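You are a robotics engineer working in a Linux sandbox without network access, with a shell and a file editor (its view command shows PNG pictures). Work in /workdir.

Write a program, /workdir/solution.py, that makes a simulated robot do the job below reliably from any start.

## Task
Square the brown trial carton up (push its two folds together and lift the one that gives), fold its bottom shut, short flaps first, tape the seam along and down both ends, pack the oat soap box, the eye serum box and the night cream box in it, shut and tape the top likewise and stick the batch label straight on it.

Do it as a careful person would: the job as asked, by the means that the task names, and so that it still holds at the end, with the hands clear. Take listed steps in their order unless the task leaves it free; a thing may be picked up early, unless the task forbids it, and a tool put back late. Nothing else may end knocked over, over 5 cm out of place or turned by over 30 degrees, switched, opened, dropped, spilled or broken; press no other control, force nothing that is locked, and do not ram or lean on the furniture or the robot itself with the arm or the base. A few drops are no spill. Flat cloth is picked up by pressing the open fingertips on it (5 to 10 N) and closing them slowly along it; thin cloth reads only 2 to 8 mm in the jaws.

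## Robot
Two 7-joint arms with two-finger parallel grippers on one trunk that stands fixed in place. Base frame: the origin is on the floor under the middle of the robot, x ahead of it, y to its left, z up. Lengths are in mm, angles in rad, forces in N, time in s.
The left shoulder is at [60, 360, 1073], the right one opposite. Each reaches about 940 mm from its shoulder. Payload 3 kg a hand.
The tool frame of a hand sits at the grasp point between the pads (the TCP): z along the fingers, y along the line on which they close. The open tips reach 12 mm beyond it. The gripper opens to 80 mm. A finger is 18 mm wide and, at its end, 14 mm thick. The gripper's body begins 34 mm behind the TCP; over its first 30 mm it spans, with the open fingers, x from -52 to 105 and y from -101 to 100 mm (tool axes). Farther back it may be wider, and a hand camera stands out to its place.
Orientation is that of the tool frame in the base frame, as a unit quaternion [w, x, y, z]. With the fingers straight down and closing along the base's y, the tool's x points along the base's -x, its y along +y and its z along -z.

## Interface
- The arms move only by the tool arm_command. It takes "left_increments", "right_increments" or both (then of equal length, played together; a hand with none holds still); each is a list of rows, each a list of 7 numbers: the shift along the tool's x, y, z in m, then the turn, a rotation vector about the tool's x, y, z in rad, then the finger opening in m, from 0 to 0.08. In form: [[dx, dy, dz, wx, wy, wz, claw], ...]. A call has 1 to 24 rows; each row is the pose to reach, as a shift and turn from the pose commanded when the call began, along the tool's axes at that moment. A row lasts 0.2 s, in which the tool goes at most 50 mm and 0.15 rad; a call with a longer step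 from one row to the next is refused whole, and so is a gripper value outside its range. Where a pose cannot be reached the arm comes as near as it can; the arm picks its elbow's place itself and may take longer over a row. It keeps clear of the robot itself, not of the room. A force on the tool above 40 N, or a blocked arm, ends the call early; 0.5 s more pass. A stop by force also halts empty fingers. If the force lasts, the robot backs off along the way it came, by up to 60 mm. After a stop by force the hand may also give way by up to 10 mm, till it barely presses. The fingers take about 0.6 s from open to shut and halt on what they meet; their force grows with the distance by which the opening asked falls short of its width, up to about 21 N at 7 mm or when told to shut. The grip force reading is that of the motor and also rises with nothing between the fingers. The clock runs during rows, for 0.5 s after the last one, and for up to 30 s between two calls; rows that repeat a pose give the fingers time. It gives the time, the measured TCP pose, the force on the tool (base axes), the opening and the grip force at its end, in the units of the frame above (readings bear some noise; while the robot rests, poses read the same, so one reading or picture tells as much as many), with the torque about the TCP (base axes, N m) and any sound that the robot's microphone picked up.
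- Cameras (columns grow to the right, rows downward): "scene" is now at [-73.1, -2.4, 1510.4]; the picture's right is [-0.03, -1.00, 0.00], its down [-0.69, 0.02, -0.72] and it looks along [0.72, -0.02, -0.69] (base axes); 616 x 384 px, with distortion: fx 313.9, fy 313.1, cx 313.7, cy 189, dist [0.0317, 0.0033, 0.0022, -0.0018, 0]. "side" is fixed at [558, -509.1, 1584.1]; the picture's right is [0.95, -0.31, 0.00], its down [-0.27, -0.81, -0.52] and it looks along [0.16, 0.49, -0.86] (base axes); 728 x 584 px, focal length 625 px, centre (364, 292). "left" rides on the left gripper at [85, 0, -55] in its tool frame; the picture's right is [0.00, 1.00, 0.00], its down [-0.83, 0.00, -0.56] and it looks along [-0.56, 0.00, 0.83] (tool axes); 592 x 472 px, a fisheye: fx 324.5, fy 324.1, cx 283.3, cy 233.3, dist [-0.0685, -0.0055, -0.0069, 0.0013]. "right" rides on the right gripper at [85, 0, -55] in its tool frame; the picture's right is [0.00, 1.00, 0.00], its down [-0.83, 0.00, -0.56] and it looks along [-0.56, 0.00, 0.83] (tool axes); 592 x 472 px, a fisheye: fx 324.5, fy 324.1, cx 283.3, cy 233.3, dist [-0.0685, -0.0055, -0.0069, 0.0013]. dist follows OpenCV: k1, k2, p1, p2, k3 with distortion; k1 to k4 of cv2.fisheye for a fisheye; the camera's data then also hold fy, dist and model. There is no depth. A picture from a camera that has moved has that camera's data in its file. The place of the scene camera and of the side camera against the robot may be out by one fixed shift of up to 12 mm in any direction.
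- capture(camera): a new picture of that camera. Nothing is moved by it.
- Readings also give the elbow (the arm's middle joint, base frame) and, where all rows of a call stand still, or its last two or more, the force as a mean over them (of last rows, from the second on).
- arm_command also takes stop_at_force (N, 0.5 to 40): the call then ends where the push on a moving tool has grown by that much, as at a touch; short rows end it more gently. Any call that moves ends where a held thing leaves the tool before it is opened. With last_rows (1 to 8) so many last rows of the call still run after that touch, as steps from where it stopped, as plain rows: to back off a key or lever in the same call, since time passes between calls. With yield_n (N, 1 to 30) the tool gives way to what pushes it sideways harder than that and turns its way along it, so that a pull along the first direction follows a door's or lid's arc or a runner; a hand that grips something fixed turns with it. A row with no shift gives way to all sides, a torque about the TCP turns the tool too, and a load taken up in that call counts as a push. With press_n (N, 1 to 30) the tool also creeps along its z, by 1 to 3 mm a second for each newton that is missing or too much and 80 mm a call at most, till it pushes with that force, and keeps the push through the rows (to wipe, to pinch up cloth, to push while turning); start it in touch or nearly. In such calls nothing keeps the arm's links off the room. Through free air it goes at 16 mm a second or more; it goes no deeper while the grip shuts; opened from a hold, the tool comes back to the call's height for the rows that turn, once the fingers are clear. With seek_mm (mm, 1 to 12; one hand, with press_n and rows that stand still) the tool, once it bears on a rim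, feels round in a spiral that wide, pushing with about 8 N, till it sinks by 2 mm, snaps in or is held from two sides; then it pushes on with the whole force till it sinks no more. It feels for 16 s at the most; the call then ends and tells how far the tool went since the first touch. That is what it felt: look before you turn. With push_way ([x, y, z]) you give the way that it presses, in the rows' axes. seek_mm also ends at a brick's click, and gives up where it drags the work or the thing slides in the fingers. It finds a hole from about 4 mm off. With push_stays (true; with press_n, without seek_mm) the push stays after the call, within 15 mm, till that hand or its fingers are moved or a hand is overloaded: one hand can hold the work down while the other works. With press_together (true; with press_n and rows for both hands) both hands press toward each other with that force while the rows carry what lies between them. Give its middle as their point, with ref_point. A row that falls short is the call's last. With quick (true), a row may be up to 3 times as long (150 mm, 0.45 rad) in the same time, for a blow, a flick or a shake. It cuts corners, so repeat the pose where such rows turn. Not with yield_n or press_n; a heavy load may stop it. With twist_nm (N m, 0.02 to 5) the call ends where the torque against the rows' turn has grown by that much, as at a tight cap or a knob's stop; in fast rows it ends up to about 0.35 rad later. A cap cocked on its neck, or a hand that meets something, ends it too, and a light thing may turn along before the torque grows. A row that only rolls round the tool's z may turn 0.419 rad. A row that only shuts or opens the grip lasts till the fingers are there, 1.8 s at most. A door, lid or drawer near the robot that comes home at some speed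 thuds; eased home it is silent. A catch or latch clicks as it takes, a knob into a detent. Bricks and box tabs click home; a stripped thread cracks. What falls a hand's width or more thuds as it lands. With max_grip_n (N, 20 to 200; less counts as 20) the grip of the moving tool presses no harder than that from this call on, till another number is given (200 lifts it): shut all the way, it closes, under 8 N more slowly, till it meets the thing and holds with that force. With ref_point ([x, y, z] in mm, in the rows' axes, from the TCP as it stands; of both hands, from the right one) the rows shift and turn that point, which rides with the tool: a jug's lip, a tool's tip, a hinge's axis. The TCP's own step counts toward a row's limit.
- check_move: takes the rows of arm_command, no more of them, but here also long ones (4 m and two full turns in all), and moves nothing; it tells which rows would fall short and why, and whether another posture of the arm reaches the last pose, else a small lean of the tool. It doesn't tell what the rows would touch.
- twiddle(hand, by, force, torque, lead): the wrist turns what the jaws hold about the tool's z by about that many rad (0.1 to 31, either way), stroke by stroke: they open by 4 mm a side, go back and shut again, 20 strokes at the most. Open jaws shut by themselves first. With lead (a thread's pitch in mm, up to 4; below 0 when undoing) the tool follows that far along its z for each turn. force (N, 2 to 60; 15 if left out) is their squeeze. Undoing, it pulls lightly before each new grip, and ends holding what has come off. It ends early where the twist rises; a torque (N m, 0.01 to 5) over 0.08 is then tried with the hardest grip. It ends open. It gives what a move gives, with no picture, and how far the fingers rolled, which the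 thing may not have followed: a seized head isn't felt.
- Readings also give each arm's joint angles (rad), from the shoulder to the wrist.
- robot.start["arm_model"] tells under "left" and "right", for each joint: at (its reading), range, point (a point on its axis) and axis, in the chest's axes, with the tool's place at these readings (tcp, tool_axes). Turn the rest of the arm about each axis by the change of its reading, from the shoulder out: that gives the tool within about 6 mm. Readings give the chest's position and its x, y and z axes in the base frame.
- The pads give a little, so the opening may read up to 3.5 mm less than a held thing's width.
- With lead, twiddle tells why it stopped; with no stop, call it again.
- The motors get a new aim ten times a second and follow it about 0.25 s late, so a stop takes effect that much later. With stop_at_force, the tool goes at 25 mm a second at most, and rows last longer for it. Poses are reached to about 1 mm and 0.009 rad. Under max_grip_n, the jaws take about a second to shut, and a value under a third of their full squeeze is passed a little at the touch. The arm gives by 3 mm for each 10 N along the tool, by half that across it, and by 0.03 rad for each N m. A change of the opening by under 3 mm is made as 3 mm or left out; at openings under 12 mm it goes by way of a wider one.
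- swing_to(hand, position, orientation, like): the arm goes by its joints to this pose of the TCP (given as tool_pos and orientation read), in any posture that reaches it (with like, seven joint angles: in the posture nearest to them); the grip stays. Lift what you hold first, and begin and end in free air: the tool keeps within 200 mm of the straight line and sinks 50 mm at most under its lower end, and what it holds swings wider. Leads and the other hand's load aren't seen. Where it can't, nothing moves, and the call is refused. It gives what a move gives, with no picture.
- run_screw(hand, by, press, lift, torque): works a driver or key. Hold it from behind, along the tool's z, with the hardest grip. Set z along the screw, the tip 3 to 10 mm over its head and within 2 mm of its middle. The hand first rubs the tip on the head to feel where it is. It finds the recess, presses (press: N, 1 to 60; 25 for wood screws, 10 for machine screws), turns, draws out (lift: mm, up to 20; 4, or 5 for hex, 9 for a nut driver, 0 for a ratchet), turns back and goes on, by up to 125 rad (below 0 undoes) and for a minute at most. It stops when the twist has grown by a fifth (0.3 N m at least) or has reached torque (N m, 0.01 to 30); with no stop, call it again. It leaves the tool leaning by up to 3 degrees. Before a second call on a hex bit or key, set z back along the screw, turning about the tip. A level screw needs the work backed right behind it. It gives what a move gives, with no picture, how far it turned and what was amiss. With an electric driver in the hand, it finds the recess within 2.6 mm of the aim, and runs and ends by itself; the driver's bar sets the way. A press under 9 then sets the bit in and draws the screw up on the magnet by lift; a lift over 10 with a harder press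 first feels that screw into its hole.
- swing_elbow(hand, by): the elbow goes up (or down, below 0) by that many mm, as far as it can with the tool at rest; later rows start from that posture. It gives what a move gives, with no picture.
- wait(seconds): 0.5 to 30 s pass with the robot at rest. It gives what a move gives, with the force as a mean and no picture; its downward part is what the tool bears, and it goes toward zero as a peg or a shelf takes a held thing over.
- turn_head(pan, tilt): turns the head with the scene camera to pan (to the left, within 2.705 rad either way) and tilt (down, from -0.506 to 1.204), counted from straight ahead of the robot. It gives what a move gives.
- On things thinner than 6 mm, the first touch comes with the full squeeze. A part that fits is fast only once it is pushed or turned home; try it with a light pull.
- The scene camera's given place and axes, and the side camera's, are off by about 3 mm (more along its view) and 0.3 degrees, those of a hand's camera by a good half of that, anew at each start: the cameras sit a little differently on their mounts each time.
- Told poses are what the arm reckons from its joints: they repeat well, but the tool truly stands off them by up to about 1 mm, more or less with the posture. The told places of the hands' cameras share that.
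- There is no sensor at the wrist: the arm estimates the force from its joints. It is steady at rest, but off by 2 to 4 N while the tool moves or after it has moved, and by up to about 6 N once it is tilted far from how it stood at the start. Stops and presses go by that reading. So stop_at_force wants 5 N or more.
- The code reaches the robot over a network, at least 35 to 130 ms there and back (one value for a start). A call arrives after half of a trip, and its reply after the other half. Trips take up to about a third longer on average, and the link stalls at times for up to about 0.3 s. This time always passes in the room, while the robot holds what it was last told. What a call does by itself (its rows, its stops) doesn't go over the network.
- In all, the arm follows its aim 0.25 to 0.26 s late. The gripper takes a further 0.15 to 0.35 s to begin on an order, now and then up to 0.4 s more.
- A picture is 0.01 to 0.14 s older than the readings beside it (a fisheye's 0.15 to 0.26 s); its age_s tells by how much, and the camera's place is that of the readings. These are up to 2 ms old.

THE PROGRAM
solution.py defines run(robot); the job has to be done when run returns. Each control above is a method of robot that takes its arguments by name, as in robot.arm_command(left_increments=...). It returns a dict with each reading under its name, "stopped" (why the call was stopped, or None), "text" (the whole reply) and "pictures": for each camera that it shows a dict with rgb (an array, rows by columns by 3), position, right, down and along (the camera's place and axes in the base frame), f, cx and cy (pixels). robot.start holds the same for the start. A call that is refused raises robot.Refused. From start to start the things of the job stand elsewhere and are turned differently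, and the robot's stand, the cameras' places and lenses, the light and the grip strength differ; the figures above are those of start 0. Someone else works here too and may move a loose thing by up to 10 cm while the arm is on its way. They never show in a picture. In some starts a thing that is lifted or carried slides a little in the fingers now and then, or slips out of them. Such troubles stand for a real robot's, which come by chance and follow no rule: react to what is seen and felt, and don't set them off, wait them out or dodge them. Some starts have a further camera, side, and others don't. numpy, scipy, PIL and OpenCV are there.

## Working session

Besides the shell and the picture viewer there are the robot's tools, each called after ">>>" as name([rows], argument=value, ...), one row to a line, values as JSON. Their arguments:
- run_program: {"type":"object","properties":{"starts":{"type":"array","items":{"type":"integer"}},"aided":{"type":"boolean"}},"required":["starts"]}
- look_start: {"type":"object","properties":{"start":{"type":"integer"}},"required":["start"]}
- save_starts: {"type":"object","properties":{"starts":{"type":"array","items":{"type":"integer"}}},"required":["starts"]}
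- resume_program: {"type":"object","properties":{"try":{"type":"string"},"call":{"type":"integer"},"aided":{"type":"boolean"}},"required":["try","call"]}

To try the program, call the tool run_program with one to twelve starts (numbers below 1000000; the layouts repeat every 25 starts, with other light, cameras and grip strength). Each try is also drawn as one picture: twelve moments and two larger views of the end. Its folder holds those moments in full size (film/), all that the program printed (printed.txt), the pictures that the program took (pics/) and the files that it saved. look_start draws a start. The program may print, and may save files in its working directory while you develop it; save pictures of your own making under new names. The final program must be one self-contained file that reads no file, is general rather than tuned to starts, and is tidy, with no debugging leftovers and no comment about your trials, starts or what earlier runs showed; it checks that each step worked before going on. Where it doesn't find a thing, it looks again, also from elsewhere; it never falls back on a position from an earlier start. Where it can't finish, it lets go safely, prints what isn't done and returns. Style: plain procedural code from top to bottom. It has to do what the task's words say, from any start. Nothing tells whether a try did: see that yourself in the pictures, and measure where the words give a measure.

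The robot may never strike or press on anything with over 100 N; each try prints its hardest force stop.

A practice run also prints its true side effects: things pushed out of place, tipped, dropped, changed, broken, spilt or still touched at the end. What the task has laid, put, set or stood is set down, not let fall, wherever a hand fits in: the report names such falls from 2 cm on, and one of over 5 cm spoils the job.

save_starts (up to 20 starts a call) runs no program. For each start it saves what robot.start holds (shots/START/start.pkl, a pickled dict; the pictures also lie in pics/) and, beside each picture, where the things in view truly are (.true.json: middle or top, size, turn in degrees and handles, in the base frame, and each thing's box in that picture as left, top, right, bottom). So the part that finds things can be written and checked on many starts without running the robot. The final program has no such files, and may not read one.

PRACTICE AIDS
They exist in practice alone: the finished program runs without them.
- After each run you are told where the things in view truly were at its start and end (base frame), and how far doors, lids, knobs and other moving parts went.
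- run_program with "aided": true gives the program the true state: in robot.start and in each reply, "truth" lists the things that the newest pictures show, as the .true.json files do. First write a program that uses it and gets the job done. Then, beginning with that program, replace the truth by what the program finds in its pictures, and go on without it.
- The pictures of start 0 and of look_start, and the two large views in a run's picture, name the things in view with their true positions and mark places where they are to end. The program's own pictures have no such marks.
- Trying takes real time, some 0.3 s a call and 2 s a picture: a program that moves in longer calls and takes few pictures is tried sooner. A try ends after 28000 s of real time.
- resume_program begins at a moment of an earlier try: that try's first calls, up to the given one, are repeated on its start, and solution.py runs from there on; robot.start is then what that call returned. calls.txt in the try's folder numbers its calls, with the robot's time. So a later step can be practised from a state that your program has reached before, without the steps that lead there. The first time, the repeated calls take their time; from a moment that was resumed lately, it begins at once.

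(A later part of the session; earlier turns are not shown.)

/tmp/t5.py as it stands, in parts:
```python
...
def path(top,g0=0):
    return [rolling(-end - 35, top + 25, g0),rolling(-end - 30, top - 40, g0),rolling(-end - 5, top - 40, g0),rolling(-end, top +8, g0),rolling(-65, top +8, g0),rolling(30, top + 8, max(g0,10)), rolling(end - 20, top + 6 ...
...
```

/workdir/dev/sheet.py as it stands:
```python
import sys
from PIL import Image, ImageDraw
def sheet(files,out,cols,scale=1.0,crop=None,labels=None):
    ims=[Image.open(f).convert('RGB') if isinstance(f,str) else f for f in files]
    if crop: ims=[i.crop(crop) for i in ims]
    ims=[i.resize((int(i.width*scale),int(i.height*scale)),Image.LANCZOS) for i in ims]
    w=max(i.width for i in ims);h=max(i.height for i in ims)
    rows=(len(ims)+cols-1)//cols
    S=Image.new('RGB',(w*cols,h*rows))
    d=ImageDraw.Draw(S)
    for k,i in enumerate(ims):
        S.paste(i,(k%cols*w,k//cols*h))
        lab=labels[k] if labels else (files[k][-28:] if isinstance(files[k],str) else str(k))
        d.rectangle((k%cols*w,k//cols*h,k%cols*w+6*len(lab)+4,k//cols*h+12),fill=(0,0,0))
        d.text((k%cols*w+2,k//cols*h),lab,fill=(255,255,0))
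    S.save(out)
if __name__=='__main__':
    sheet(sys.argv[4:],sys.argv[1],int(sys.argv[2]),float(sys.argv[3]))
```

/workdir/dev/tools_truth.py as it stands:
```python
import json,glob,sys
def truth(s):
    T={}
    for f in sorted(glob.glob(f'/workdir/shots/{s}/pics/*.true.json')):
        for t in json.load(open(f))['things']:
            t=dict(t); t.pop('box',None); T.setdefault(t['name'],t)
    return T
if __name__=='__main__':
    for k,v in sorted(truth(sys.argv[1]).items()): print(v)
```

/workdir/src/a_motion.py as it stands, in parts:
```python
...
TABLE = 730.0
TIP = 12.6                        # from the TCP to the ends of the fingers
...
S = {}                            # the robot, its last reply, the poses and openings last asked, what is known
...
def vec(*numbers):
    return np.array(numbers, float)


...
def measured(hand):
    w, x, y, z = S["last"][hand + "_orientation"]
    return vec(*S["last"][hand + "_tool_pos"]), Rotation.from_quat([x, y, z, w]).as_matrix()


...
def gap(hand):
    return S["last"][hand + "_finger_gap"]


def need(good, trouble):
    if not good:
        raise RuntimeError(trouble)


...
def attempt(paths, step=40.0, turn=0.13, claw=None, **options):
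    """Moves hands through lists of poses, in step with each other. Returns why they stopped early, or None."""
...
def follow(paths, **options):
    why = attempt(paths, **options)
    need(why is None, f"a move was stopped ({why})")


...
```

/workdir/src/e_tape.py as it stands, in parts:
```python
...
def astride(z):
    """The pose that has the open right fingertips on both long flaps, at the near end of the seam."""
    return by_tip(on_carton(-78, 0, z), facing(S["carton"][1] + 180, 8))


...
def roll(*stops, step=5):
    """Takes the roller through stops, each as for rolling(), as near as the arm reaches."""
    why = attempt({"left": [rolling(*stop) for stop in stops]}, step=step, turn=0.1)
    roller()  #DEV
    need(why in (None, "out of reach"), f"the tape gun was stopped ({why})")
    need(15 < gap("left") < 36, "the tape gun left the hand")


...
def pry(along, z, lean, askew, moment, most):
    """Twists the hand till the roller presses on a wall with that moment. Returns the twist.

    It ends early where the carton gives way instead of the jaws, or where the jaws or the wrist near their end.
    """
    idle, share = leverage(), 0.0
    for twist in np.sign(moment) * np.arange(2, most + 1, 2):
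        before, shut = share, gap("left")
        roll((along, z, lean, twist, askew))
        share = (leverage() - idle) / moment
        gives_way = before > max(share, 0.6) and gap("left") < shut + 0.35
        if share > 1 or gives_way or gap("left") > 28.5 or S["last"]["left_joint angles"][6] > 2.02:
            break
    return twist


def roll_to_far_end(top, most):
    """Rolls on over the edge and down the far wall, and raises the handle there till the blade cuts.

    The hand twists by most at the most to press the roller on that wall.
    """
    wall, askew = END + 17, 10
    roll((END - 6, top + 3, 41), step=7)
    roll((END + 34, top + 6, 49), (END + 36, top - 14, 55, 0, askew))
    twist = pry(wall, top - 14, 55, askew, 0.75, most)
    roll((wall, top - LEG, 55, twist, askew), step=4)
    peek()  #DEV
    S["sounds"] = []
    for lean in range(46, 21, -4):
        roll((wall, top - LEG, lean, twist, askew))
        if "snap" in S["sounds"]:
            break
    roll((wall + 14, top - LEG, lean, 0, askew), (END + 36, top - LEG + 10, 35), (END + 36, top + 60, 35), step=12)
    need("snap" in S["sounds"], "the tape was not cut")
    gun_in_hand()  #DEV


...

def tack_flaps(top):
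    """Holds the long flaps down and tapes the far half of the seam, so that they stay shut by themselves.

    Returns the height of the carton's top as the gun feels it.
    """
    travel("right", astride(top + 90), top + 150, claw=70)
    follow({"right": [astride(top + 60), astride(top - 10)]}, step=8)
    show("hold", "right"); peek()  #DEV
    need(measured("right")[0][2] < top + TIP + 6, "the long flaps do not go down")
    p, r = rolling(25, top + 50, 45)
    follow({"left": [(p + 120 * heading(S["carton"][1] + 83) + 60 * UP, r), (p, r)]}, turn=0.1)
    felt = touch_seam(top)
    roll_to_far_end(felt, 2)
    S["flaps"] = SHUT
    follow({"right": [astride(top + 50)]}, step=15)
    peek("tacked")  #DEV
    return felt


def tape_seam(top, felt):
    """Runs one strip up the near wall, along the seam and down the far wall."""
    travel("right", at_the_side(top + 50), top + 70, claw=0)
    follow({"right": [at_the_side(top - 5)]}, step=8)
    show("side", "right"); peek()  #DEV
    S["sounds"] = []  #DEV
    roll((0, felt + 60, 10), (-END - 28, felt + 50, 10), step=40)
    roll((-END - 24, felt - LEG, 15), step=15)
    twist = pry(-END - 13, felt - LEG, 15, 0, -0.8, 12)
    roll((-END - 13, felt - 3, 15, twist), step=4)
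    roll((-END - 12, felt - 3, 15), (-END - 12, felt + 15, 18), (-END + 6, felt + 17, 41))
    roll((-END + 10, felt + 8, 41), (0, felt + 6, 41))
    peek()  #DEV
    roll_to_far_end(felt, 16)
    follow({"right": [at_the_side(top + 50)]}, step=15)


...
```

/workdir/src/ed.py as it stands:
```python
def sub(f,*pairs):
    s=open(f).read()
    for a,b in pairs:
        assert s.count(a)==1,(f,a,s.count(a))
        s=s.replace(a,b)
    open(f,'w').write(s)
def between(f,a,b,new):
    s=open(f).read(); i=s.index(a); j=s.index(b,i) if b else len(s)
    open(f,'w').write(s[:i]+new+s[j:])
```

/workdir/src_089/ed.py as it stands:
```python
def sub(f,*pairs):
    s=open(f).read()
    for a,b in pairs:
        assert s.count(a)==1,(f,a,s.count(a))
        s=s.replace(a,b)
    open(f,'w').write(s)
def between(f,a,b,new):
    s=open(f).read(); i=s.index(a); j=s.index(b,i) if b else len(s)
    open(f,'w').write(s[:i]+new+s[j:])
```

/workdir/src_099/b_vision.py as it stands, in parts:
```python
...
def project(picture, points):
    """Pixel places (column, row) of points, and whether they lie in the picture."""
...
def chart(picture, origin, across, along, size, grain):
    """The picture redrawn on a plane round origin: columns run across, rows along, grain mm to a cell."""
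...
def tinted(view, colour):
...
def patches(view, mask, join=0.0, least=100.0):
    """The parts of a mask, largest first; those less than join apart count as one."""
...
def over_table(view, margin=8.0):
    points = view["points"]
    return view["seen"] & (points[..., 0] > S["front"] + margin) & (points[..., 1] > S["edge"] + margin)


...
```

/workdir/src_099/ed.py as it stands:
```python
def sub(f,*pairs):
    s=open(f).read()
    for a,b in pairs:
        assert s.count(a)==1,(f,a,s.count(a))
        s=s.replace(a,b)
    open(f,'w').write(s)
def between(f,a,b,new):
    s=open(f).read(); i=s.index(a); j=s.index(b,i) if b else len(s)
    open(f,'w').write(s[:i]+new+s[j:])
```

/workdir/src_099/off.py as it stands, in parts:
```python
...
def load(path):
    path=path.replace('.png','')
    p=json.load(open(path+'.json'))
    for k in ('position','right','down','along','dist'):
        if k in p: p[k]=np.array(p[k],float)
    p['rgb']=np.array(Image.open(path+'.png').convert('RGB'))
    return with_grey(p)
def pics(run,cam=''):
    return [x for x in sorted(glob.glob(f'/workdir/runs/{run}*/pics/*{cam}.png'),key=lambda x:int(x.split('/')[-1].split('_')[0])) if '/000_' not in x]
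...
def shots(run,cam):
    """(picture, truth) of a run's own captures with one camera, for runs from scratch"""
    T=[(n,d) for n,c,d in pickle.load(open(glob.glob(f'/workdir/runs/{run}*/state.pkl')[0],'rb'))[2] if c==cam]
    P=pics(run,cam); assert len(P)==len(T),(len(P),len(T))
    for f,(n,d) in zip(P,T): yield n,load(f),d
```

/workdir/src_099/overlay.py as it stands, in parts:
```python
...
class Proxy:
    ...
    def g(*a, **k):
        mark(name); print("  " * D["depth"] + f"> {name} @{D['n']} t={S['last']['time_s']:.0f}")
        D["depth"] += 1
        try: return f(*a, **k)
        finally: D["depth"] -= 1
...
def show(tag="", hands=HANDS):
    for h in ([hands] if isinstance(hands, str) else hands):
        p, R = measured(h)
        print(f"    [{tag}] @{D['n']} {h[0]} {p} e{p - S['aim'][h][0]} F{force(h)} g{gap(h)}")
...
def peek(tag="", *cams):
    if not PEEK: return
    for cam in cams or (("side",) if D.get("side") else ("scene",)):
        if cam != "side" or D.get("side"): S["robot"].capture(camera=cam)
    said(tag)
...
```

View /tmp/a.png

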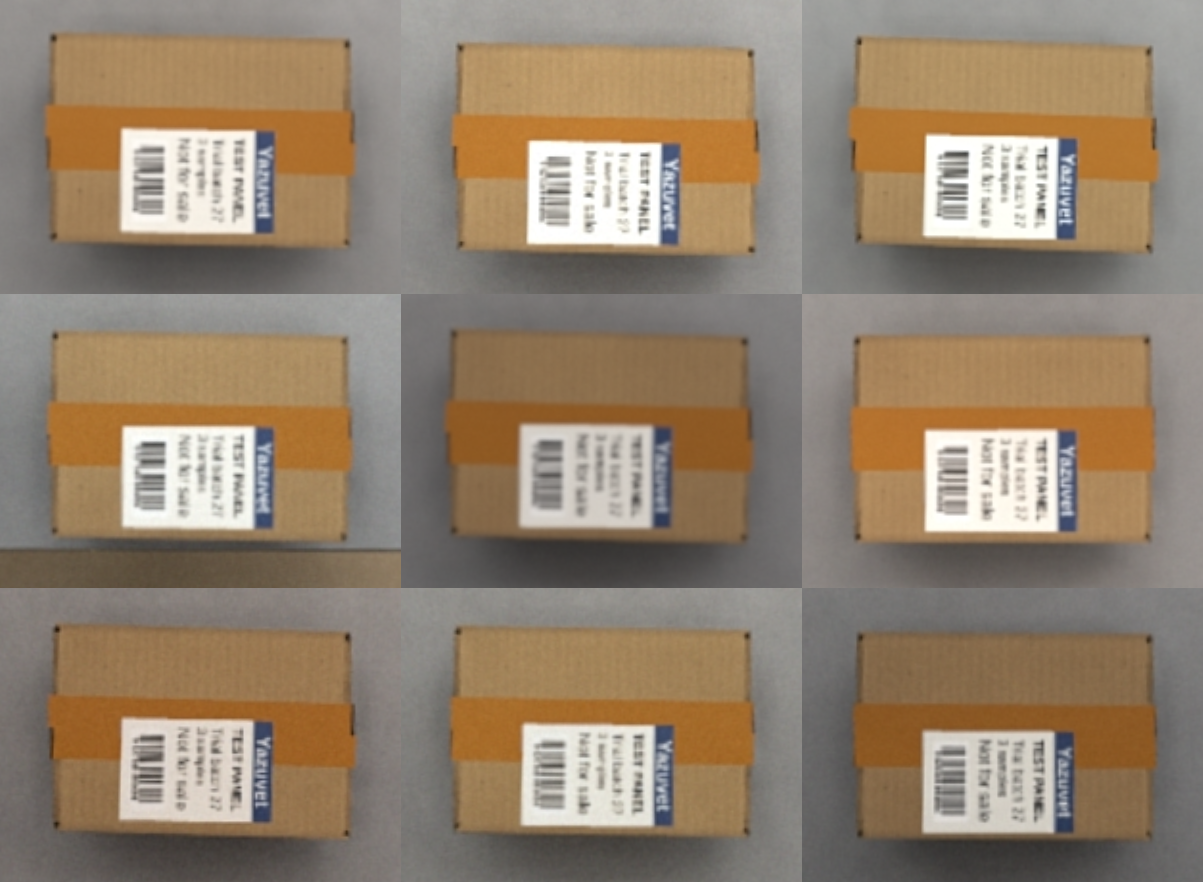

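```bash
cd /workdir; python3 /tmp/legs.py 099_start302 099_start304 099_start310 099_start313 099_start316 099_start317 099_start320 099_start324 2>&1 | tail -9; cp /tmp/a.png /tmp/legs.png; cat > /tmp/v.py <<'E'
import sys; sys.path.insert(0,'/workdir/src')
from off import *
L=list(shots('099_start317','right'))
print(sorted(L[-1][2].keys())); print(L[-1][2]['batch label'])
p=load('/workdir/start0/pics/000_side') if 0 else None
best=None
for cam in ('left','right'):
  for f in pics('099_start317',cam):
    p=load(f); c=vec(960,150,860); col,row,ok=project(p,np.array([c+vec(0,a,b) for a in (-170,170) for b in (-110,110)]))
    if ok.all():
        area=cv2.contourArea(cv2.convexHull(np.column_stack([col,row]).astype(np.float32)))
        if best is None or area>best[0]: best=area,f,(col.min(),row.min(),col.max(),row.max())
print(best)
im=Image.open(best[1]); im=im.resize((im.width*2,im.height*2),Image.LANCZOS); im.save('/tmp/a.png')
E
python3 /tmp/v.py
```

```text
099_start302 [[62.0, 60.0], '?']
099_start304 [[60.0, 62.0], '?']
099_start310 [[58.5, 60.5], '?']
099_start313 [[59.0, 62.0], '?']
099_start316 [[58.0, 64.0], '?']
099_start317 [[61.0, 59.0], '?']
099_start320 [[61.5, 59.5], '?']
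099_start324 [[None, 63.5], [None, 63.5], [59.5, 63.5], '?']
['C', 'back top flap', 'back wall', 'batch label', 'eye serum box', 'front top flap', 'inside', 'label feeder', 'left top flap', 'night cream box', 'right top flap']
{'name': 'batch label', 'centre': [674.0, 1.0, 835.0], 'size': [76.0, 114.0, 0.0], 'yaw': 180.0, 'tilt': 0, 'foot_top_z': [835.0, 835.0]}
NoneTraceback (most recent call last):
  File "/tmp/v.py", line 14, in <module>
    im=Image.open(best[1]); im=im.resize((im.width*2,im.height*2),Image.LANCZOS); im.save('/tmp/a.png')
                  ~~~~^^^
TypeError: 'NoneType' object is not subscriptable
```

View /tmp/legs.png

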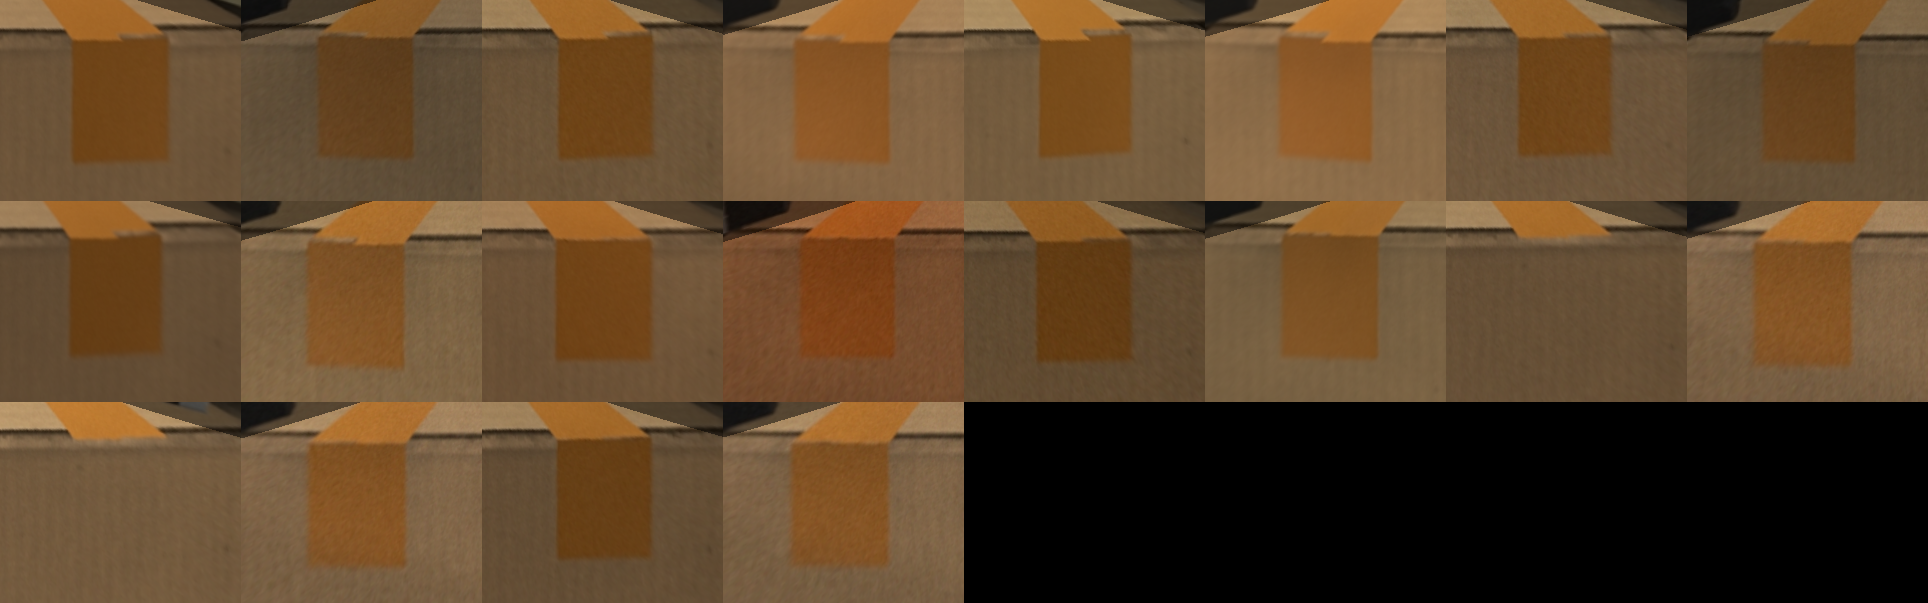

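View /tmp/a.png

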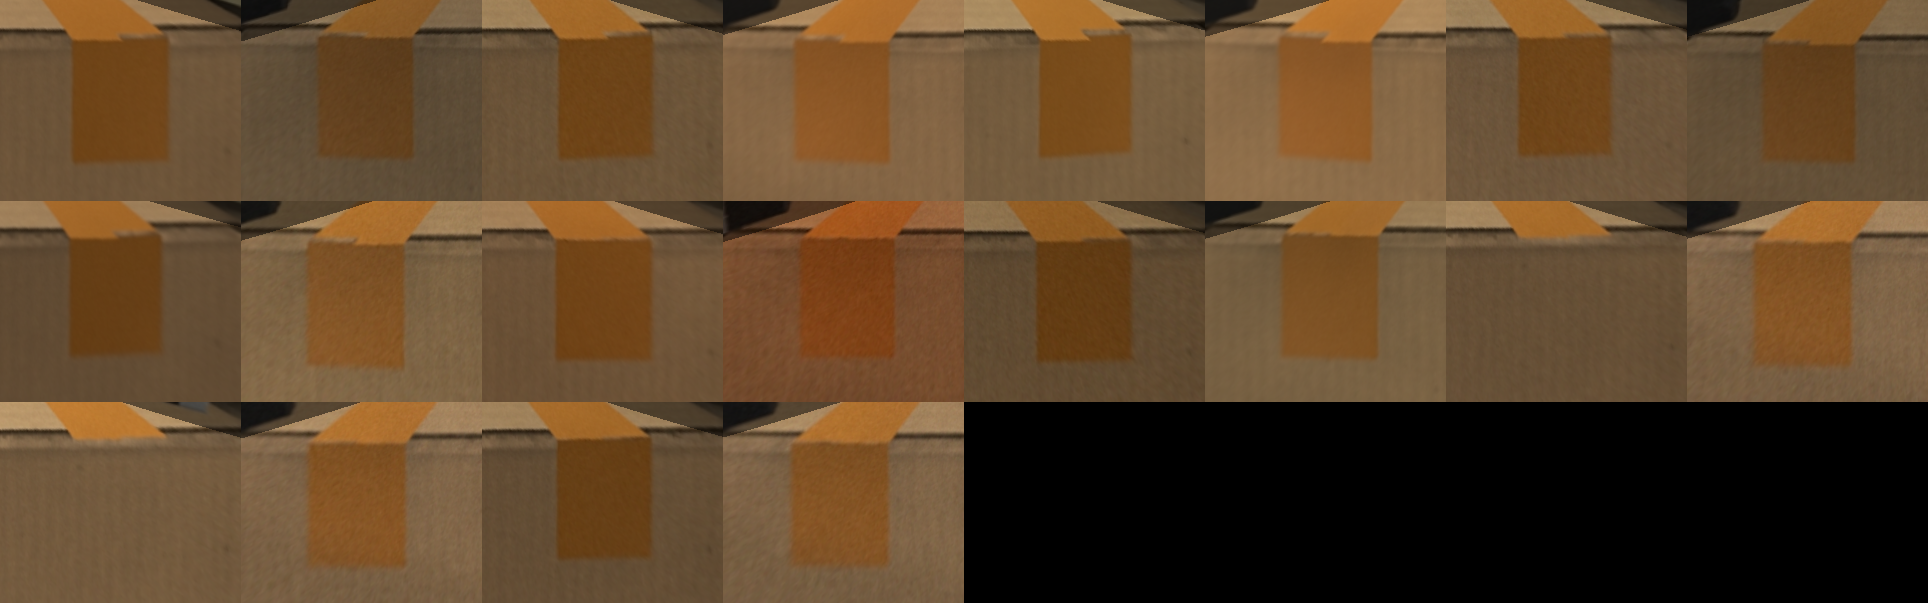

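```bash
cd /workdir; f=runs/099_start324/log.txt; awk '/> tape_seam/{c++} c==1' $f | head -16 | cut -c1-150; echo ...; awk '/> tape_seam/{c++} c==2' $f | head -14 | cut -c1-150; echo; echo 319; grep -B8 -A2 "!! 561" runs/099_start319/log.txt | cut -c1-170; echo 317;  grep -B4 -A4 "!! 208" runs/099_start317/log.txt | cut -c1-170; echo 313; grep -B4 -A3 "!! 592" runs/099_start313/log.txt | cut -c1-170
```

```text
> tape_seam @261 t=576
    [side] @263 r [699.8  -0.4 923.5] e[ 0.5 -0.5 10.6] F[-7.4 -2.8 18.3] g0.0
    roller @264 [-141.    -0.5  958.2] e [ 0.9 -0.5  0.3] F [-0.2 -5. ] M -0.08 T -0.02 g22.1 R [-6.6 18.6] 
    roller @265 [-138.     0.9  863.7] e [ 0.4  0.9 -0.3] F [ 1.6 -4.2] M -0.07 T 0.09 g22.1 R [-6.4 18.4] 
    roller @266 [-121.2    0.3  863.5] e [-0.7  0.3  0. ] F [-1.8 -4.7] M -0.28 T -0.18 g22.1 R [-6.1 17.9] 
    roller @267 [-119.3   -0.6  862.9] e [-5.5 -0.6 -0.3] F [-4.6 -4.9] M -0.89 T -0.60 g21.9 R [-4.7 18.1] 
    roller @268 [-118.5   -0.5  903.3] e [-4.7 -0.5 -0.8] F [-2.8 -6.7] M -0.67 T -0.52 g21.9 R [-4.2 18.3] 
    roller @269 [-110.     0.3  926.5] e [-0.1  0.3 -0.2] F [-1.  -2.5] M -0.01 T -0.02 g21.9 R [-4.  17.9] 
    roller @270 [ -7.4   0.6 921.3] e [-4.5  0.6  5.6] F [-2.   2.1] M -0.96 T -0.97 g21.9 R [-4.1 17.8] rrrr
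    roller @271 [ 98.4   0.2 919. ] e [-5.8  0.2  6.3] F [-2.9  4. ] M -0.97 T -1.13 g22.4 R [-4.  18.3] rrrrrrr
    roller @272 [146.3  -0.1 896. ] e [ 0.1  0.5 -0.9] F [-0.9 -4.3] M 0.04 T 0.15 g22.1 R [-4.5 18.7] rrrrrrrr
    roller @273 [128.1   0.3 899.6] e [ 5.5  1.6 -2.3] F [ 5.1 -5.3] M 0.74 T 0.79 g22.7 R [-4.6 18.2] rrrrrrrrr
    roller @274 [123.3  -1.5 904. ] e [ 5.   0.6 -3.1] F [ 4.2 -5.9] M 0.76 T 0.82 g23.5 R [-4.9 18.6] rrrrrrrrr
    roller @275 [119.4  -1.4 909.8] e [ 5.2  1.4 -2.6] F [ 5.1 -2.7] M 0.59 T 0.77 g24.3 R [-5.3 18.9] rrrrrrrrrr
    roller @276 [116.2  -1.6 914. ] e [ 6.   1.9 -3.8] F [ 6.4 -4.5] M 0.70 T 0.89 g24.8 R [-4.8 18.5] rrrrrrrrrr
    roller @277 [111.8  -2.5 920. ] e [ 5.3  1.7 -3.4] F [ 4.4 -4.1] M 0.86 T 0.88 g25.7 R [-4.7 18.4] rrrrrrrrrr
...
> tape_seam @378 t=808
    [side] @380 r [705.3   3.7 923.3] e[ 0.7  0.1 10.4] F[-5.5 -1.1 21. ] g0.0
    roller @381 [-141.9    0.1  958. ] e [0.  0.1 0.2] F [ 1.  -5.5] M -0.06 T -0.11 g21.9 R [-4.  20.4] 
    roller @382 [-138.1   -0.1  864.6] e [ 0.2 -0.1  0.6] F [-0.4 -4.9] M -0.00 T 0.04 g21.9 R [-4.1 20.7] 
    roller @383 [-124.9    0.7  863.5] e [-4.3  0.7  0.1] F [-5.  -5.3] M -0.66 T -0.56 g21.9 R [-3.9 20.7] 
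    roller @384 [-122.     0.3  863.2] e [-8.2  0.3  0.1] F [-4.9 -6.2] M -1.00 T -1.09 g22.1 R [-3.5 20.6] r
    roller @385 [-121.5    0.1  904.5] e [-7.7  0.1  0.4] F [-6.1 -6.1] M -1.00 T -1.00 g22.1 R [-3.1 20.4] rrr
    roller @386 [-109.5    0.   925.9] e [ 0.3  0.  -0.6] F [ 0.2 -4.9] M 0.16 T 0.10 g21.9 R [-4. 21.] rrr
    roller @387 [ -7.6   0.1 921.4] e [-4.7  0.1  5.8] F [-2.9  3. ] M -0.89 T -0.86 g21.9 R [-3.3 20.6] rrrrrr
    roller @388 [ 99.1   0.  918.7] e [-5.1  0.   6.2] F [-2.1  2.6] M -1.11 T -0.93 g22.4 R [-3.  20.4] rrrrrrrrr
    roller @389 [146.5  -0.3 896.7] e [ 0.4  0.2 -0.1] F [-0.3 -4.3] M 0.13 T 0.02 g22.1 R [-3.2 20.7] rrrrrrrrrr
    roller @390 [127.2  -0.8 899.8] e [ 4.6  0.5 -2. ] F [ 5.  -4.1] M 0.52 T 0.68 g22.4 R [-3.6 21.3] rrrrrrrrrrr
    roller @391 [123.2  -1.5 904.8] e [ 4.9  0.6 -2.1] F [ 4.9 -4.1] M 0.71 T 0.77 g23.0 R [-4.  20.9] rrrrrrrrrrr
    roller @392 [119.8  -1.2 908.7] e [ 5.6  1.6 -3.6] F [ 6.4 -4.5] M 0.71 T 0.90 g23.5 R [-4.3 21.1] rrrrrrrrrrr

319
> take_gun @539 t=1195
    white [671.4 499.2   1.7] 0.96 ([679.0, 500.0, 805.0], -89.0, 0)
    gun [722.9 685.1  10.8] 0.95 False ([772.0, 711.0, 759.0], 10.0, 0)
    [deep] @548 l [722.7 685.6 744.4] e[-0.2  0.5  0.1] F[-0.3 -1.   1.2] g40.1
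        gun in hand [-55.7  17.4  -6.1] [array([ 37. ,   0.5, -20.8])] droop 9.3
    fit [654.5  54.1  40.7] 0.963
    T  @559 bt=43 bw=92 ft=44 lb=90 lt=89 lw=88 rt=89 rw=88 | mid [656.  55. 782.] az 40.3 | C [707.0, -2.0, 782.0] y-140 t90 | inside [658.0, 56.0, 738.0] y-140 tNone
> tack_flaps @559 t=1229
   !! 561 stopped in row 13 (right hand): the force on the tool passed its limit at 40 N (the readings are from after the stop); the commanded pose is now the m
    TROUBLE tape_shut a move was stopped (stopped in row 13 (right hand): the force on the tool passed its limit at 40 N (the readings are from after the stop); the comma
> lay_gun_down @561 t=1238
317
    gun [719.4 543.8  10.8] 0.96 False ([764.0, 569.0, 759.0], 10.0, 0)
    [nip] @198 l [719.3 543.2 778. ] e[-0.1 -0.6  0. ] F[-3.1  0.2  3.5] g21.8
    gun [719.6 583.   11.4] 0.95 False ([764.0, 609.0, 759.0], 11.0, 0)
    [deep] @207 l [719.8 583.2 745.9] e[0.2 0.2 1.6] F[-2.7  0.4  3.5] g39.8
   !! 208 stopped in row 1 (left hand): the force on the tool passed its limit at 40 N (the readings are from after the stop); the commanded pose is now the mea
        gun in hand [-51.2  16.3  -4.8] [array([ 40.9,  -1.2, -21.1])] droop 10.4
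    fit [650.4  50.8  38.7] 0.98
    T  @218 bb=45 bw=90 fb=43 lb=88 lt=0 lw=90 rb=90 rw=90 | mid [653.  52. 856.] az 38.8 | C [605.0, 112.0, 856.0] y-141 t90 | inside [653.0, 53.0, 901.0] y-141 tNone
> tack_flaps @218 t=479
313
    T  @578 bt=90 bw=91 ft=90 lt=90 rt=90 | C [783.0, 27.0, 782.0] y-91 t90 | inside [706.0, 29.0, 738.0] y-91 tNone
STEP 16 lay the label on @578 t=1328
    white [740.6 501.2  10.1] 0.95 ([747.0, 501.0, 805.0], -80.0, 0)
    white [739.6 500.7   9.9] 0.96 ([747.0, 501.0, 805.0], -80.0, 0)
   !! 592 stopped in row 1 (left hand): the force on the tool passed its limit at 40 N (the readings are from after the stop); the commanded pose is now the mea
    [shut] @592 l [697.  492.7 825.5] e[0. 0. 0.] F[0.4 0.1 4.8] g0.3
    fit [707.2  27.4  89.3] 0.979
    T  @597 bt=90 bw=91 ft=90 lb=90 lt=90 lw=89 rt=90 | C [783.0, 27.0, 782.0] y-91 t90 | inside [706.0, 29.0, 738.0] y-91 tNone
```

```bash
cd /workdir; cat > /tmp/st.py <<'E'
import re,glob
for d in sorted(glob.glob('/workdir/runs/099_*')+glob.glob('/workdir/runs/089_*')+glob.glob('/workdir/runs/103_*')):
    L=open(d+'/log.txt').read().split('\n'); out=[]
    for i,l in enumerate(L):
        if '> tape_seam' in l:
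            R=[re.search(r'roller @\d+ \[\s*(\S+)\s+(\S+)\s+(\S+?)\s*\] e \[\s*(\S+).* M (\S+) T (\S+) g(\S+) R \[.*\] ?(\w*)',x) for x in L[i:i+16]]
            R=[m for m in R if m][2:]
            z0=float(R[0][3]); s=''
            for m in R:
                up=float(m[3])>z0+25
                s+=f" {'^' if up else ''}{-float(m[5]):.1f}/{-float(m[4]):.0f}{m[8]}"
                if up: break
            out.append(s)
    print(d[-12:],' |'.join(out))
E
python3 /tmp/st.py; python3 - <<'E'
import pickle
T=pickle.load(open('/workdir/runs/099_start319/state.pkl','rb'))[2]
for n,c,d in T:
    if n>455 and 'eye serum box' in d and (n<480 or 555<n<600 or n>700): t=d['eye serum box']; print(n,t['centre'],t['yaw'],t.get('tilt'),t.get('foot_top_z'))
E
```

```text
s/089_start0  0.7/4 0.7/6r 0.7/7r 0.8/6r 0.8/6r 0.7/7r ^0.8/6rrr | 0.3/3 0.6/6 0.7/7 0.7/7r 0.8/7r 0.9/7r ^0.8/7rrr
089_start101  -0.3/0 0.2/5 0.4/6r 0.4/6r 0.4/6r 0.3/7r ^0.4/6rrr | -0.2/0 0.3/5 0.3/5r 0.3/6r 0.4/7r ^0.4/7rrr
089_start104 
089_start105  0.3/2r 1.1/7r 1.4/10r ^1.4/10rrr | 0.6/2r 1.2/8r ^0.9/7rrr
089_start203  0.2/5 0.8/10r ^0.7/9rrr | 0.6/8r 0.9/12r ^0.9/11rrr | 0.1/4 0.7/10r ^0.8/9rrr
089_start207  0.1/1 0.9/7r ^0.7/6rrr | 0.4/2 0.9/8r ^0.8/8rrr
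089_start208  -0.1/1 0.6/7r ^0.7/7rrr | -0.1/0 0.7/7r ^0.6/6rrr
089_start209  -0.2/2r 0.6/8r ^0.9/7rrr | 0.2/3 0.9/9r ^0.7/8rrr
089_start210  0.6/4 1.0/8r ^1.0/8rrr
089_start211  0.9/5r ^0.6/4rr | 0.7/4 1.1/8r ^1.1/8rrr
089_start215  0.1/5 0.3/9r ^0.2/8rrr | -0.1/3 0.3/7r ^0.1/6rrr
089_start216  0.6/5 0.7/8r ^0.6/7rrr
099_start302  0.7/6r 1.1/9r ^1.2/8rrr | 0.4/4 0.9/9r ^0.9/8rrr
099_start304  0.1/1 0.8/6 0.9/7r ^0.8/6rrr | 0.2/2 0.8/6r 0.8/7r 0.8/6r 0.9/7r ^0.9/7rrr
099_start306  -0.3/1 0.2/6r 0.2/7r 0.4/8r ^0.4/7rrr
099_start310  0.1/4r 0.6/9r ^0.5/8rrr | 0.1/4 0.7/8r ^0.6/8rrr
099_start313  0.2/3 0.9/8r ^0.7/7rrr | 0.2/3r 0.8/9r ^0.8/7rrr
099_start316  0.3/4 0.8/10r ^0.9/8rrr | 0.3/4 0.8/8r ^0.9/8rrr
099_start317  0.1/2 0.4/5 0.5/4r 0.5/5r ^0.4/4rr | -0.1/1 0.4/5 0.6/6 0.6/6r 0.6/6r 0.6/6r ^0.6/5rrr
099_start318  0.1/1 0.5/6 0.7/7r 0.8/6r ^0.5/6rr | 0.0/2 0.5/6r 0.7/6r ^0.7/5rrr
099_start319  0.1/4 0.5/7r 0.5/6r 0.7/7r ^0.5/7rrr | 0.2/2 0.7/5r ^0.6/5r
099_start320  0.2/3 0.8/8r ^0.6/7rrr | -0.1/3 0.5/8r ^0.7/7rrr
099_start323 
099_start324  0.3/1 0.9/6 ^0.7/5 | 0.7/4 1.0/8r ^1.0/8rrr | -0.0/1 0.5/6 1.0/9r ^0.9/8rrr
103_start306  -0.4/1 0.2/6 0.7/7r ^0.5/6rrr
472 [769.0, -313.0, 747.0] 5.0 0 [730.0, 764.0]
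474 [769.0, -313.0, 747.0] 5.0 0 [730.0, 764.0]
478 [769.0, -313.0, 747.0] 5.0 0 [730.0, 764.0]
559 [642.0, 71.0, 786.0] 132.0 6 [764.0, 808.0]
578 [642.0, 71.0, 786.0] 132.0 6 [763.0, 808.0]
581 [642.0, 71.0, 786.0] 132.0 6 [763.0, 808.0]
584 [642.0, 71.0, 786.0] 132.0 6 [763.0, 808.0]
592 [642.0, 71.0, 786.0] 132.0 6 [763.0, 808.0]
598 [642.0, 71.0, 786.0] 132.0 6 [763.0, 808.0]
705 [685.0, 24.0, 786.0] 180.0 6 [763.0, 808.0]
714 [685.0, 24.0, 786.0] 180.0 6 [763.0, 808.0]
730 [685.0, 24.0, 786.0] 180.0 6 [763.0, 808.0]
733 [685.0, 24.0, 786.0] 180.0 6 [763.0, 808.0]
735 [685.0, 24.0, 786.0] 180.0 6 [763.0, 808.0]
755 [685.0, 24.0, 786.0] 180.0 6 [763.0, 808.0]
757 [685.0, 24.0, 786.0] 180.0 6 [763.0, 808.0]
760 [685.0, 24.0, 786.0] 180.0 6 [763.0, 808.0]
769 [685.0, 24.0, 786.0] 180.0 6 [763.0, 808.0]
```

```bash
cd /workdir; grep -E "^56[0-2] " runs/099_start319/joints.txt | sed 's/ [a-z_]* .*|//' | cut -c1-100; for d in runs/099_* runs/089_*; do echo -n "${d: -3} "; grep -E "\[hold\]" $d/log.txt | sed -E 's/.*\] e\[(.*)\] F\[(.*)\] g.*/e[\1] F[\2] /' | tr -s ' ' | tr '\n' ' '; echo; done
```

```text
560 [594.1   2.  938.1] [ 28  22   7 112  -2  38  -5] [ 228 -262 1335]
561 [596.1   2.9 852.9] [ 28  31   6 112  -4  28  -5] [ 262 -242 1301]
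562 [596.2   3.  852.8] [ 28  31   6 112  -4  28  -5] [ 262 -242 1301]
302 e[ 1.5 1.1 10.4] F[-3.8 -0.9 18.6]  e[1.9 0.2 9.9] F[-2.3 -2.3 17.9]  
304 e[ 1. 0.8 10.1] F[-1.9 -2.5 19. ]  e[1.6 0.6 9.7] F[-2.4 -0.9 18.4]  
306 e[0.9 0.8 9.8] F[-4.6 -4.9 20.4]  
310 e[0.9 0.3 9.9] F[-0.1 -2.6 18.6]  e[1.7 0.5 9.5] F[-0.6 0.7 16.2]  
313 e[ 1.5 0.7 10.9] F[-2.7 -2.8 18.2]  e[ 2. 0.9 10.3] F[-0.6 -1.6 17.2]  
316 e[1. 0.7 9.7] F[-0.1 -2.5 19.9]  e[1.2 1.2 9.3] F[ 0.7 0. 17.4]  
317 e[ 1. -0. 10.2] F[-2.8 -0.8 18.1]  e[2.2 0.5 9.6] F[-1.7 -4.1 18.4]  
318 e[ 1.6 0.2 10. ] F[-2.2 -2.3 19.2]  e[1.6 0.9 9.3] F[-2.4 0.7 16.4]  
319 e[ 1.2 0.8 10.6] F[-2.3 -1.8 18.4]  e[ 0.8 0.7 10. ] F[-4.5 -1.9 17.3]  
320 e[ 1.5 1.3 10. ] F[-1.5 -0.9 18.5]  e[2.2 0.4 9.3] F[-2.2 -0.5 18.1]  
323 
324 e[ 1.1 0.7 10.2] F[-2.1 -1.1 19.6]  e[ 0.3 1. 10.3] F[-5. -4. 19.]  e[1.3 1.7 9.7] F[-3.5 -1.1 19.8]  
rt0 e[1.6 0.5 9.7] F[-3. -3.4 19.1]  e[1.6 0.4 9.3] F[-0.6 -1.7 18. ]  
101 e[ 1.4 0.4 10.5] F[-3.5 -4.1 18.5]  e[1.5 0.6 9.8] F[-2. -1.9 16.6]  
104 
105 e[1.2 0.8 9.9] F[-2.5 -1.5 18.6]  e[1.9 0.6 9.6] F[-1.5 -1.7 17.5]  
203 e[ 1.2 0.1 10.3] F[-1. -0.1 16.6]  e[ 0.9 0.1 10.4] F[-5.4 -2.8 17.9]  e[2.1 0.9 9.7] F[-2.4 0.3 17.5]  
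207 e[ 1.2 0.2 10.4] F[-4.2 -1.9 17.9]  e[2. 0.1 9.7] F[-2.8 -1. 18.8]  
208 e[ 1.3 0.8 10.5] F[ 0.6 -2.9 19. ]  e[1.3 1. 9.9] F[-1.1 -2.4 19.5]  
209 e[1.4 0.4 9.8] F[-1.5 -1.9 18.8]  e[1.5 0.5 9.5] F[-1.7 0.1 18.4]  
210 e[ 1.4 0.7 10.1] F[-3.3 -1. 17.8]  
211 e[ 0.8 0.7 10.8] F[-2. 0.1 20. ]  e[ 1.3 0.8 10.2] F[-0.3 -0.3 19.3]  
215 e[1. 1.6 9.7] F[-1. -1.2 17.1]  e[1.1 0.6 9. ] F[-1.6 -3.4 16.4]  
216 e[ 1.2 0.8 10.5] F[-0.7 -0.7 18.2]  
```

```bash
cd /workdir/src; cat > /tmp/e.py <<'E'
from ed import *
sub('e_tape.py',('''    It ends early where the carton gives way instead of the jaws, or where the jaws or the wrist near their end.
''','''    It ends early where the carton gives way instead of the jaws, or where the jaws or the wrist near their end.
    It presses harder while the tape has not been heard to take.
'''),
('''        if share > 1 or gives_way or gap("left") > 28.5 or S["last"]["left_joint angles"][6] > 2.02:
''','''        enough = (share > 1 or gives_way) if "rip" in S["sounds"] else share > 1.6
        if enough or gap("left") > 28.5 or S["last"]["left_joint angles"][6] > 2.02:
'''),
('''    S["sounds"] = []  #DEV
    roll((0, felt + 60, 10)''','''    S["sounds"] = []
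    roll((0, felt + 60, 10)'''),
('''    follow({"right": [astride(top + 60), astride(top - 10)]}, step=8)
    show("hold", "right"); peek()  #DEV
    need(measured("right")[0][2] < top + TIP + 6, "the long flaps do not go down")
''','''    need(any(press_flaps(top) for _ in range(3)), "the long flaps do not go down")
    show("hold", "right"); peek()  #DEV
'''),
('''def tack_flaps(top):''','''def press_flaps(top):
    stopped = attempt({"right": [astride(top + 60), astride(top - 10)]}, step=8)
    return not stopped and measured("right")[0][2] < top + TIP + 6


def tack_flaps(top):'''))
E
PYTHONPATH=. python3 /tmp/e.py; cat > /tmp/st.py <<'E'
import glob,pickle,numpy as np
for d in sorted(glob.glob('/workdir/runs/0[6-9]*_start*')):
    try: side,marks,T=pickle.load(open(d+'/state.pkl','rb'))
    except Exception: continue
    if not T or T[0][0]>10: continue
    log=open(d+'/log.txt').read().split('\n')
    last={}
    for n,c,D in T:
        for k in ('oat soap box','eye serum box','night cream box','label feeder','blue tape gun','C'):
            if k in D:
                p=np.array(D[k]['centre'])
                if k in last and not last[k][2] and np.linalg.norm(p-last[k][1])>12:
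                    ms=[m[0] for m in marks if last[k][0]-3<=m[1]<=n]
                    if n-last[k][0]<6 or k=='label feeder' or (k=='blue tape gun' and not 'take_gun' in [m[0] for m in marks if m[1]<=n]) or (k=='C' and 'fetch_carton' not in [m[0] for m in marks if m[1]<=n]): print(d[14:],k,last[k][0],n,last[k][1],p,ms)
                    last[k]=(n,p,True)
                elif k not in last or not last[k][2]: last[k]=(n,p,False)
E
python3 /tmp/st.py | cut -c1-170
```

```text
(no output)
```

```bash
cd /workdir; cat > /tmp/st.py <<'E'
import re,glob,numpy as np
for d in sorted(glob.glob('/workdir/runs/0[6-9]*_start*')):
    try: L=open(d+'/log.txt').read().split('\n')
    except Exception: continue
    last={}; step=''
    for l in L:
        if l.startswith('STEP'): step=l.split()[1]
        if 'held thing left' in l: last={}
        m=re.search(r'park (.* box)',l)
        if m: last.pop(m[1],None)
        if '[nip]' in l or '[deep]' in l: last.pop('gun',None)
        if '[dragged]' in l or 'pop_open' in l: last.pop('flat',None)
        m=re.search(r'box (.* box) .*true \(\[(\S+), (\S+), ',l) or re.search(r'    (gun) \[.* \(\[(\S+), (\S+), ',l) or re.search(r'    (white) \[.* \(\[(\S+), (\S+), 805',l) or re.search(r'    (flat) \(array\(\[\s*(\S+?)\s*,\s*(\S+?)\s*,',l)
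        if m:
            p=np.array([float(m[2]),float(m[3])])
            if m[1] in last and np.linalg.norm(p-last[m[1]])>14: print(d[14:],step,m[1],last[m[1]],p)
            last[m[1]]=p
E
python3 /tmp/st.py | cut -c1-170
```

```text
077_start9 1 oat soap box [ 732. -362.] [ 688. -442.]
083_start0 1 night cream box [ 751. -374.] [ 803. -312.]
083_start14 11 night cream box [ 758. -510.] [ 729. -428.]
083_start21 1 eye serum box [ 643. -421.] [ 654. -520.]
089_start104 1 eye serum box [802. -38.] [841.  35.]
089_start207 1 oat soap box [ 626. -234.] [ 614. -296.]
094_start210  gun [687. 648.] [695. 688.]
095_start101 14 gun [663. 637.] [674. 678.]
096_start101  gun [664. 638.] [672. 677.]
099_start302 1 night cream box [ 730. -294.] [ 787. -224.]
099_start304 1 oat soap box [ 752. -198.] [ 686. -157.]
099_start304 6 gun [706. 694.] [713. 728.]
099_start316 1 eye serum box [ 777. -164.] [ 688. -205.]
099_start318 10 oat soap box [ 609. -348.] [ 614. -278.]
099_start320 1 night cream box [ 713. -260.] [ 768. -291.]
```

```bash
cd /workdir; cat > /tmp/v.py <<'E'
import sys; sys.path.insert(0,'/workdir/src')
from off import *
import zlib
for run in ('099_start306','099_start302','099_start304','099_start310','099_start313','099_start316','099_start317','099_start319','099_start320','099_start324','089_start0','089_start101','089_start105','089_start215'):
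    M=pickle.load(open(f'/workdir/runs/{run}/state.pkl','rb'))[1]
    m=[m for m in M if m[0]=='s10'][0]; S.update(pickle.loads(zlib.decompress(m[2])))
    n,p,d=[x for x in shots(run,'right') if x[0]>m[1]][0]
    v=chart(p,vec(720,-100,TABLE),X,Y,(180,560),1.6)
    b=tinted(v,'brown')&over_table(v,14)&(v['points'][...,0]<872)
    c=patches(v,b,8,8000)[0]
    s=b&(v['points'][...,1]<S['edge']+105)
    print(run,'carton red',np.round(np.percentile(v['red'][c],[5,50,95,99.5])*100),'soap',np.round(np.percentile(v['red'][s],[5,25,50,95])*100) if s.any() else None, s.sum())
E
python3 /tmp/v.py
```

```text
099_start306 carton red [16. 20. 25. 29.] soap [19. 24. 31. 48.] 1512
099_start302 carton red [17. 21. 25. 31.] soap [18. 24. 29. 49.] 1519
099_start304 carton red [16. 20. 25. 29.] soap [18. 23. 32. 47.] 1615
099_start310 carton red [16. 21. 25. 29.] soap [15. 22. 29. 47.] 1681
099_start313 carton red [16. 21. 25. 30.] soap [15. 22. 31. 47.] 1557
099_start316 carton red [17. 21. 27. 31.] soap [19. 25. 31. 50.] 1612
099_start317 carton red [17. 21. 26. 31.] soap [19. 25. 31. 49.] 1564
099_start319 carton red [17. 21. 28. 33.] soap [19. 26. 33. 51.] 1704
099_start320 carton red [16. 21. 26. 31.] soap [19. 24. 32. 49.] 1662
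099_start324 carton red [18. 20. 27. 32.] soap [19. 27. 35. 53.] 1679
089_start0 carton red [16. 21. 26. 32.] soap [18. 24. 31. 49.] 1553
089_start101 carton red [16. 20. 24. 29.] soap [18. 25. 33. 48.] 1723
089_start105 carton red [17. 21. 26. 32.] soap [19. 25. 31. 49.] 1790
089_start215 carton red [16. 21. 26. 30.] soap [11. 20. 27. 46.] 1512
```

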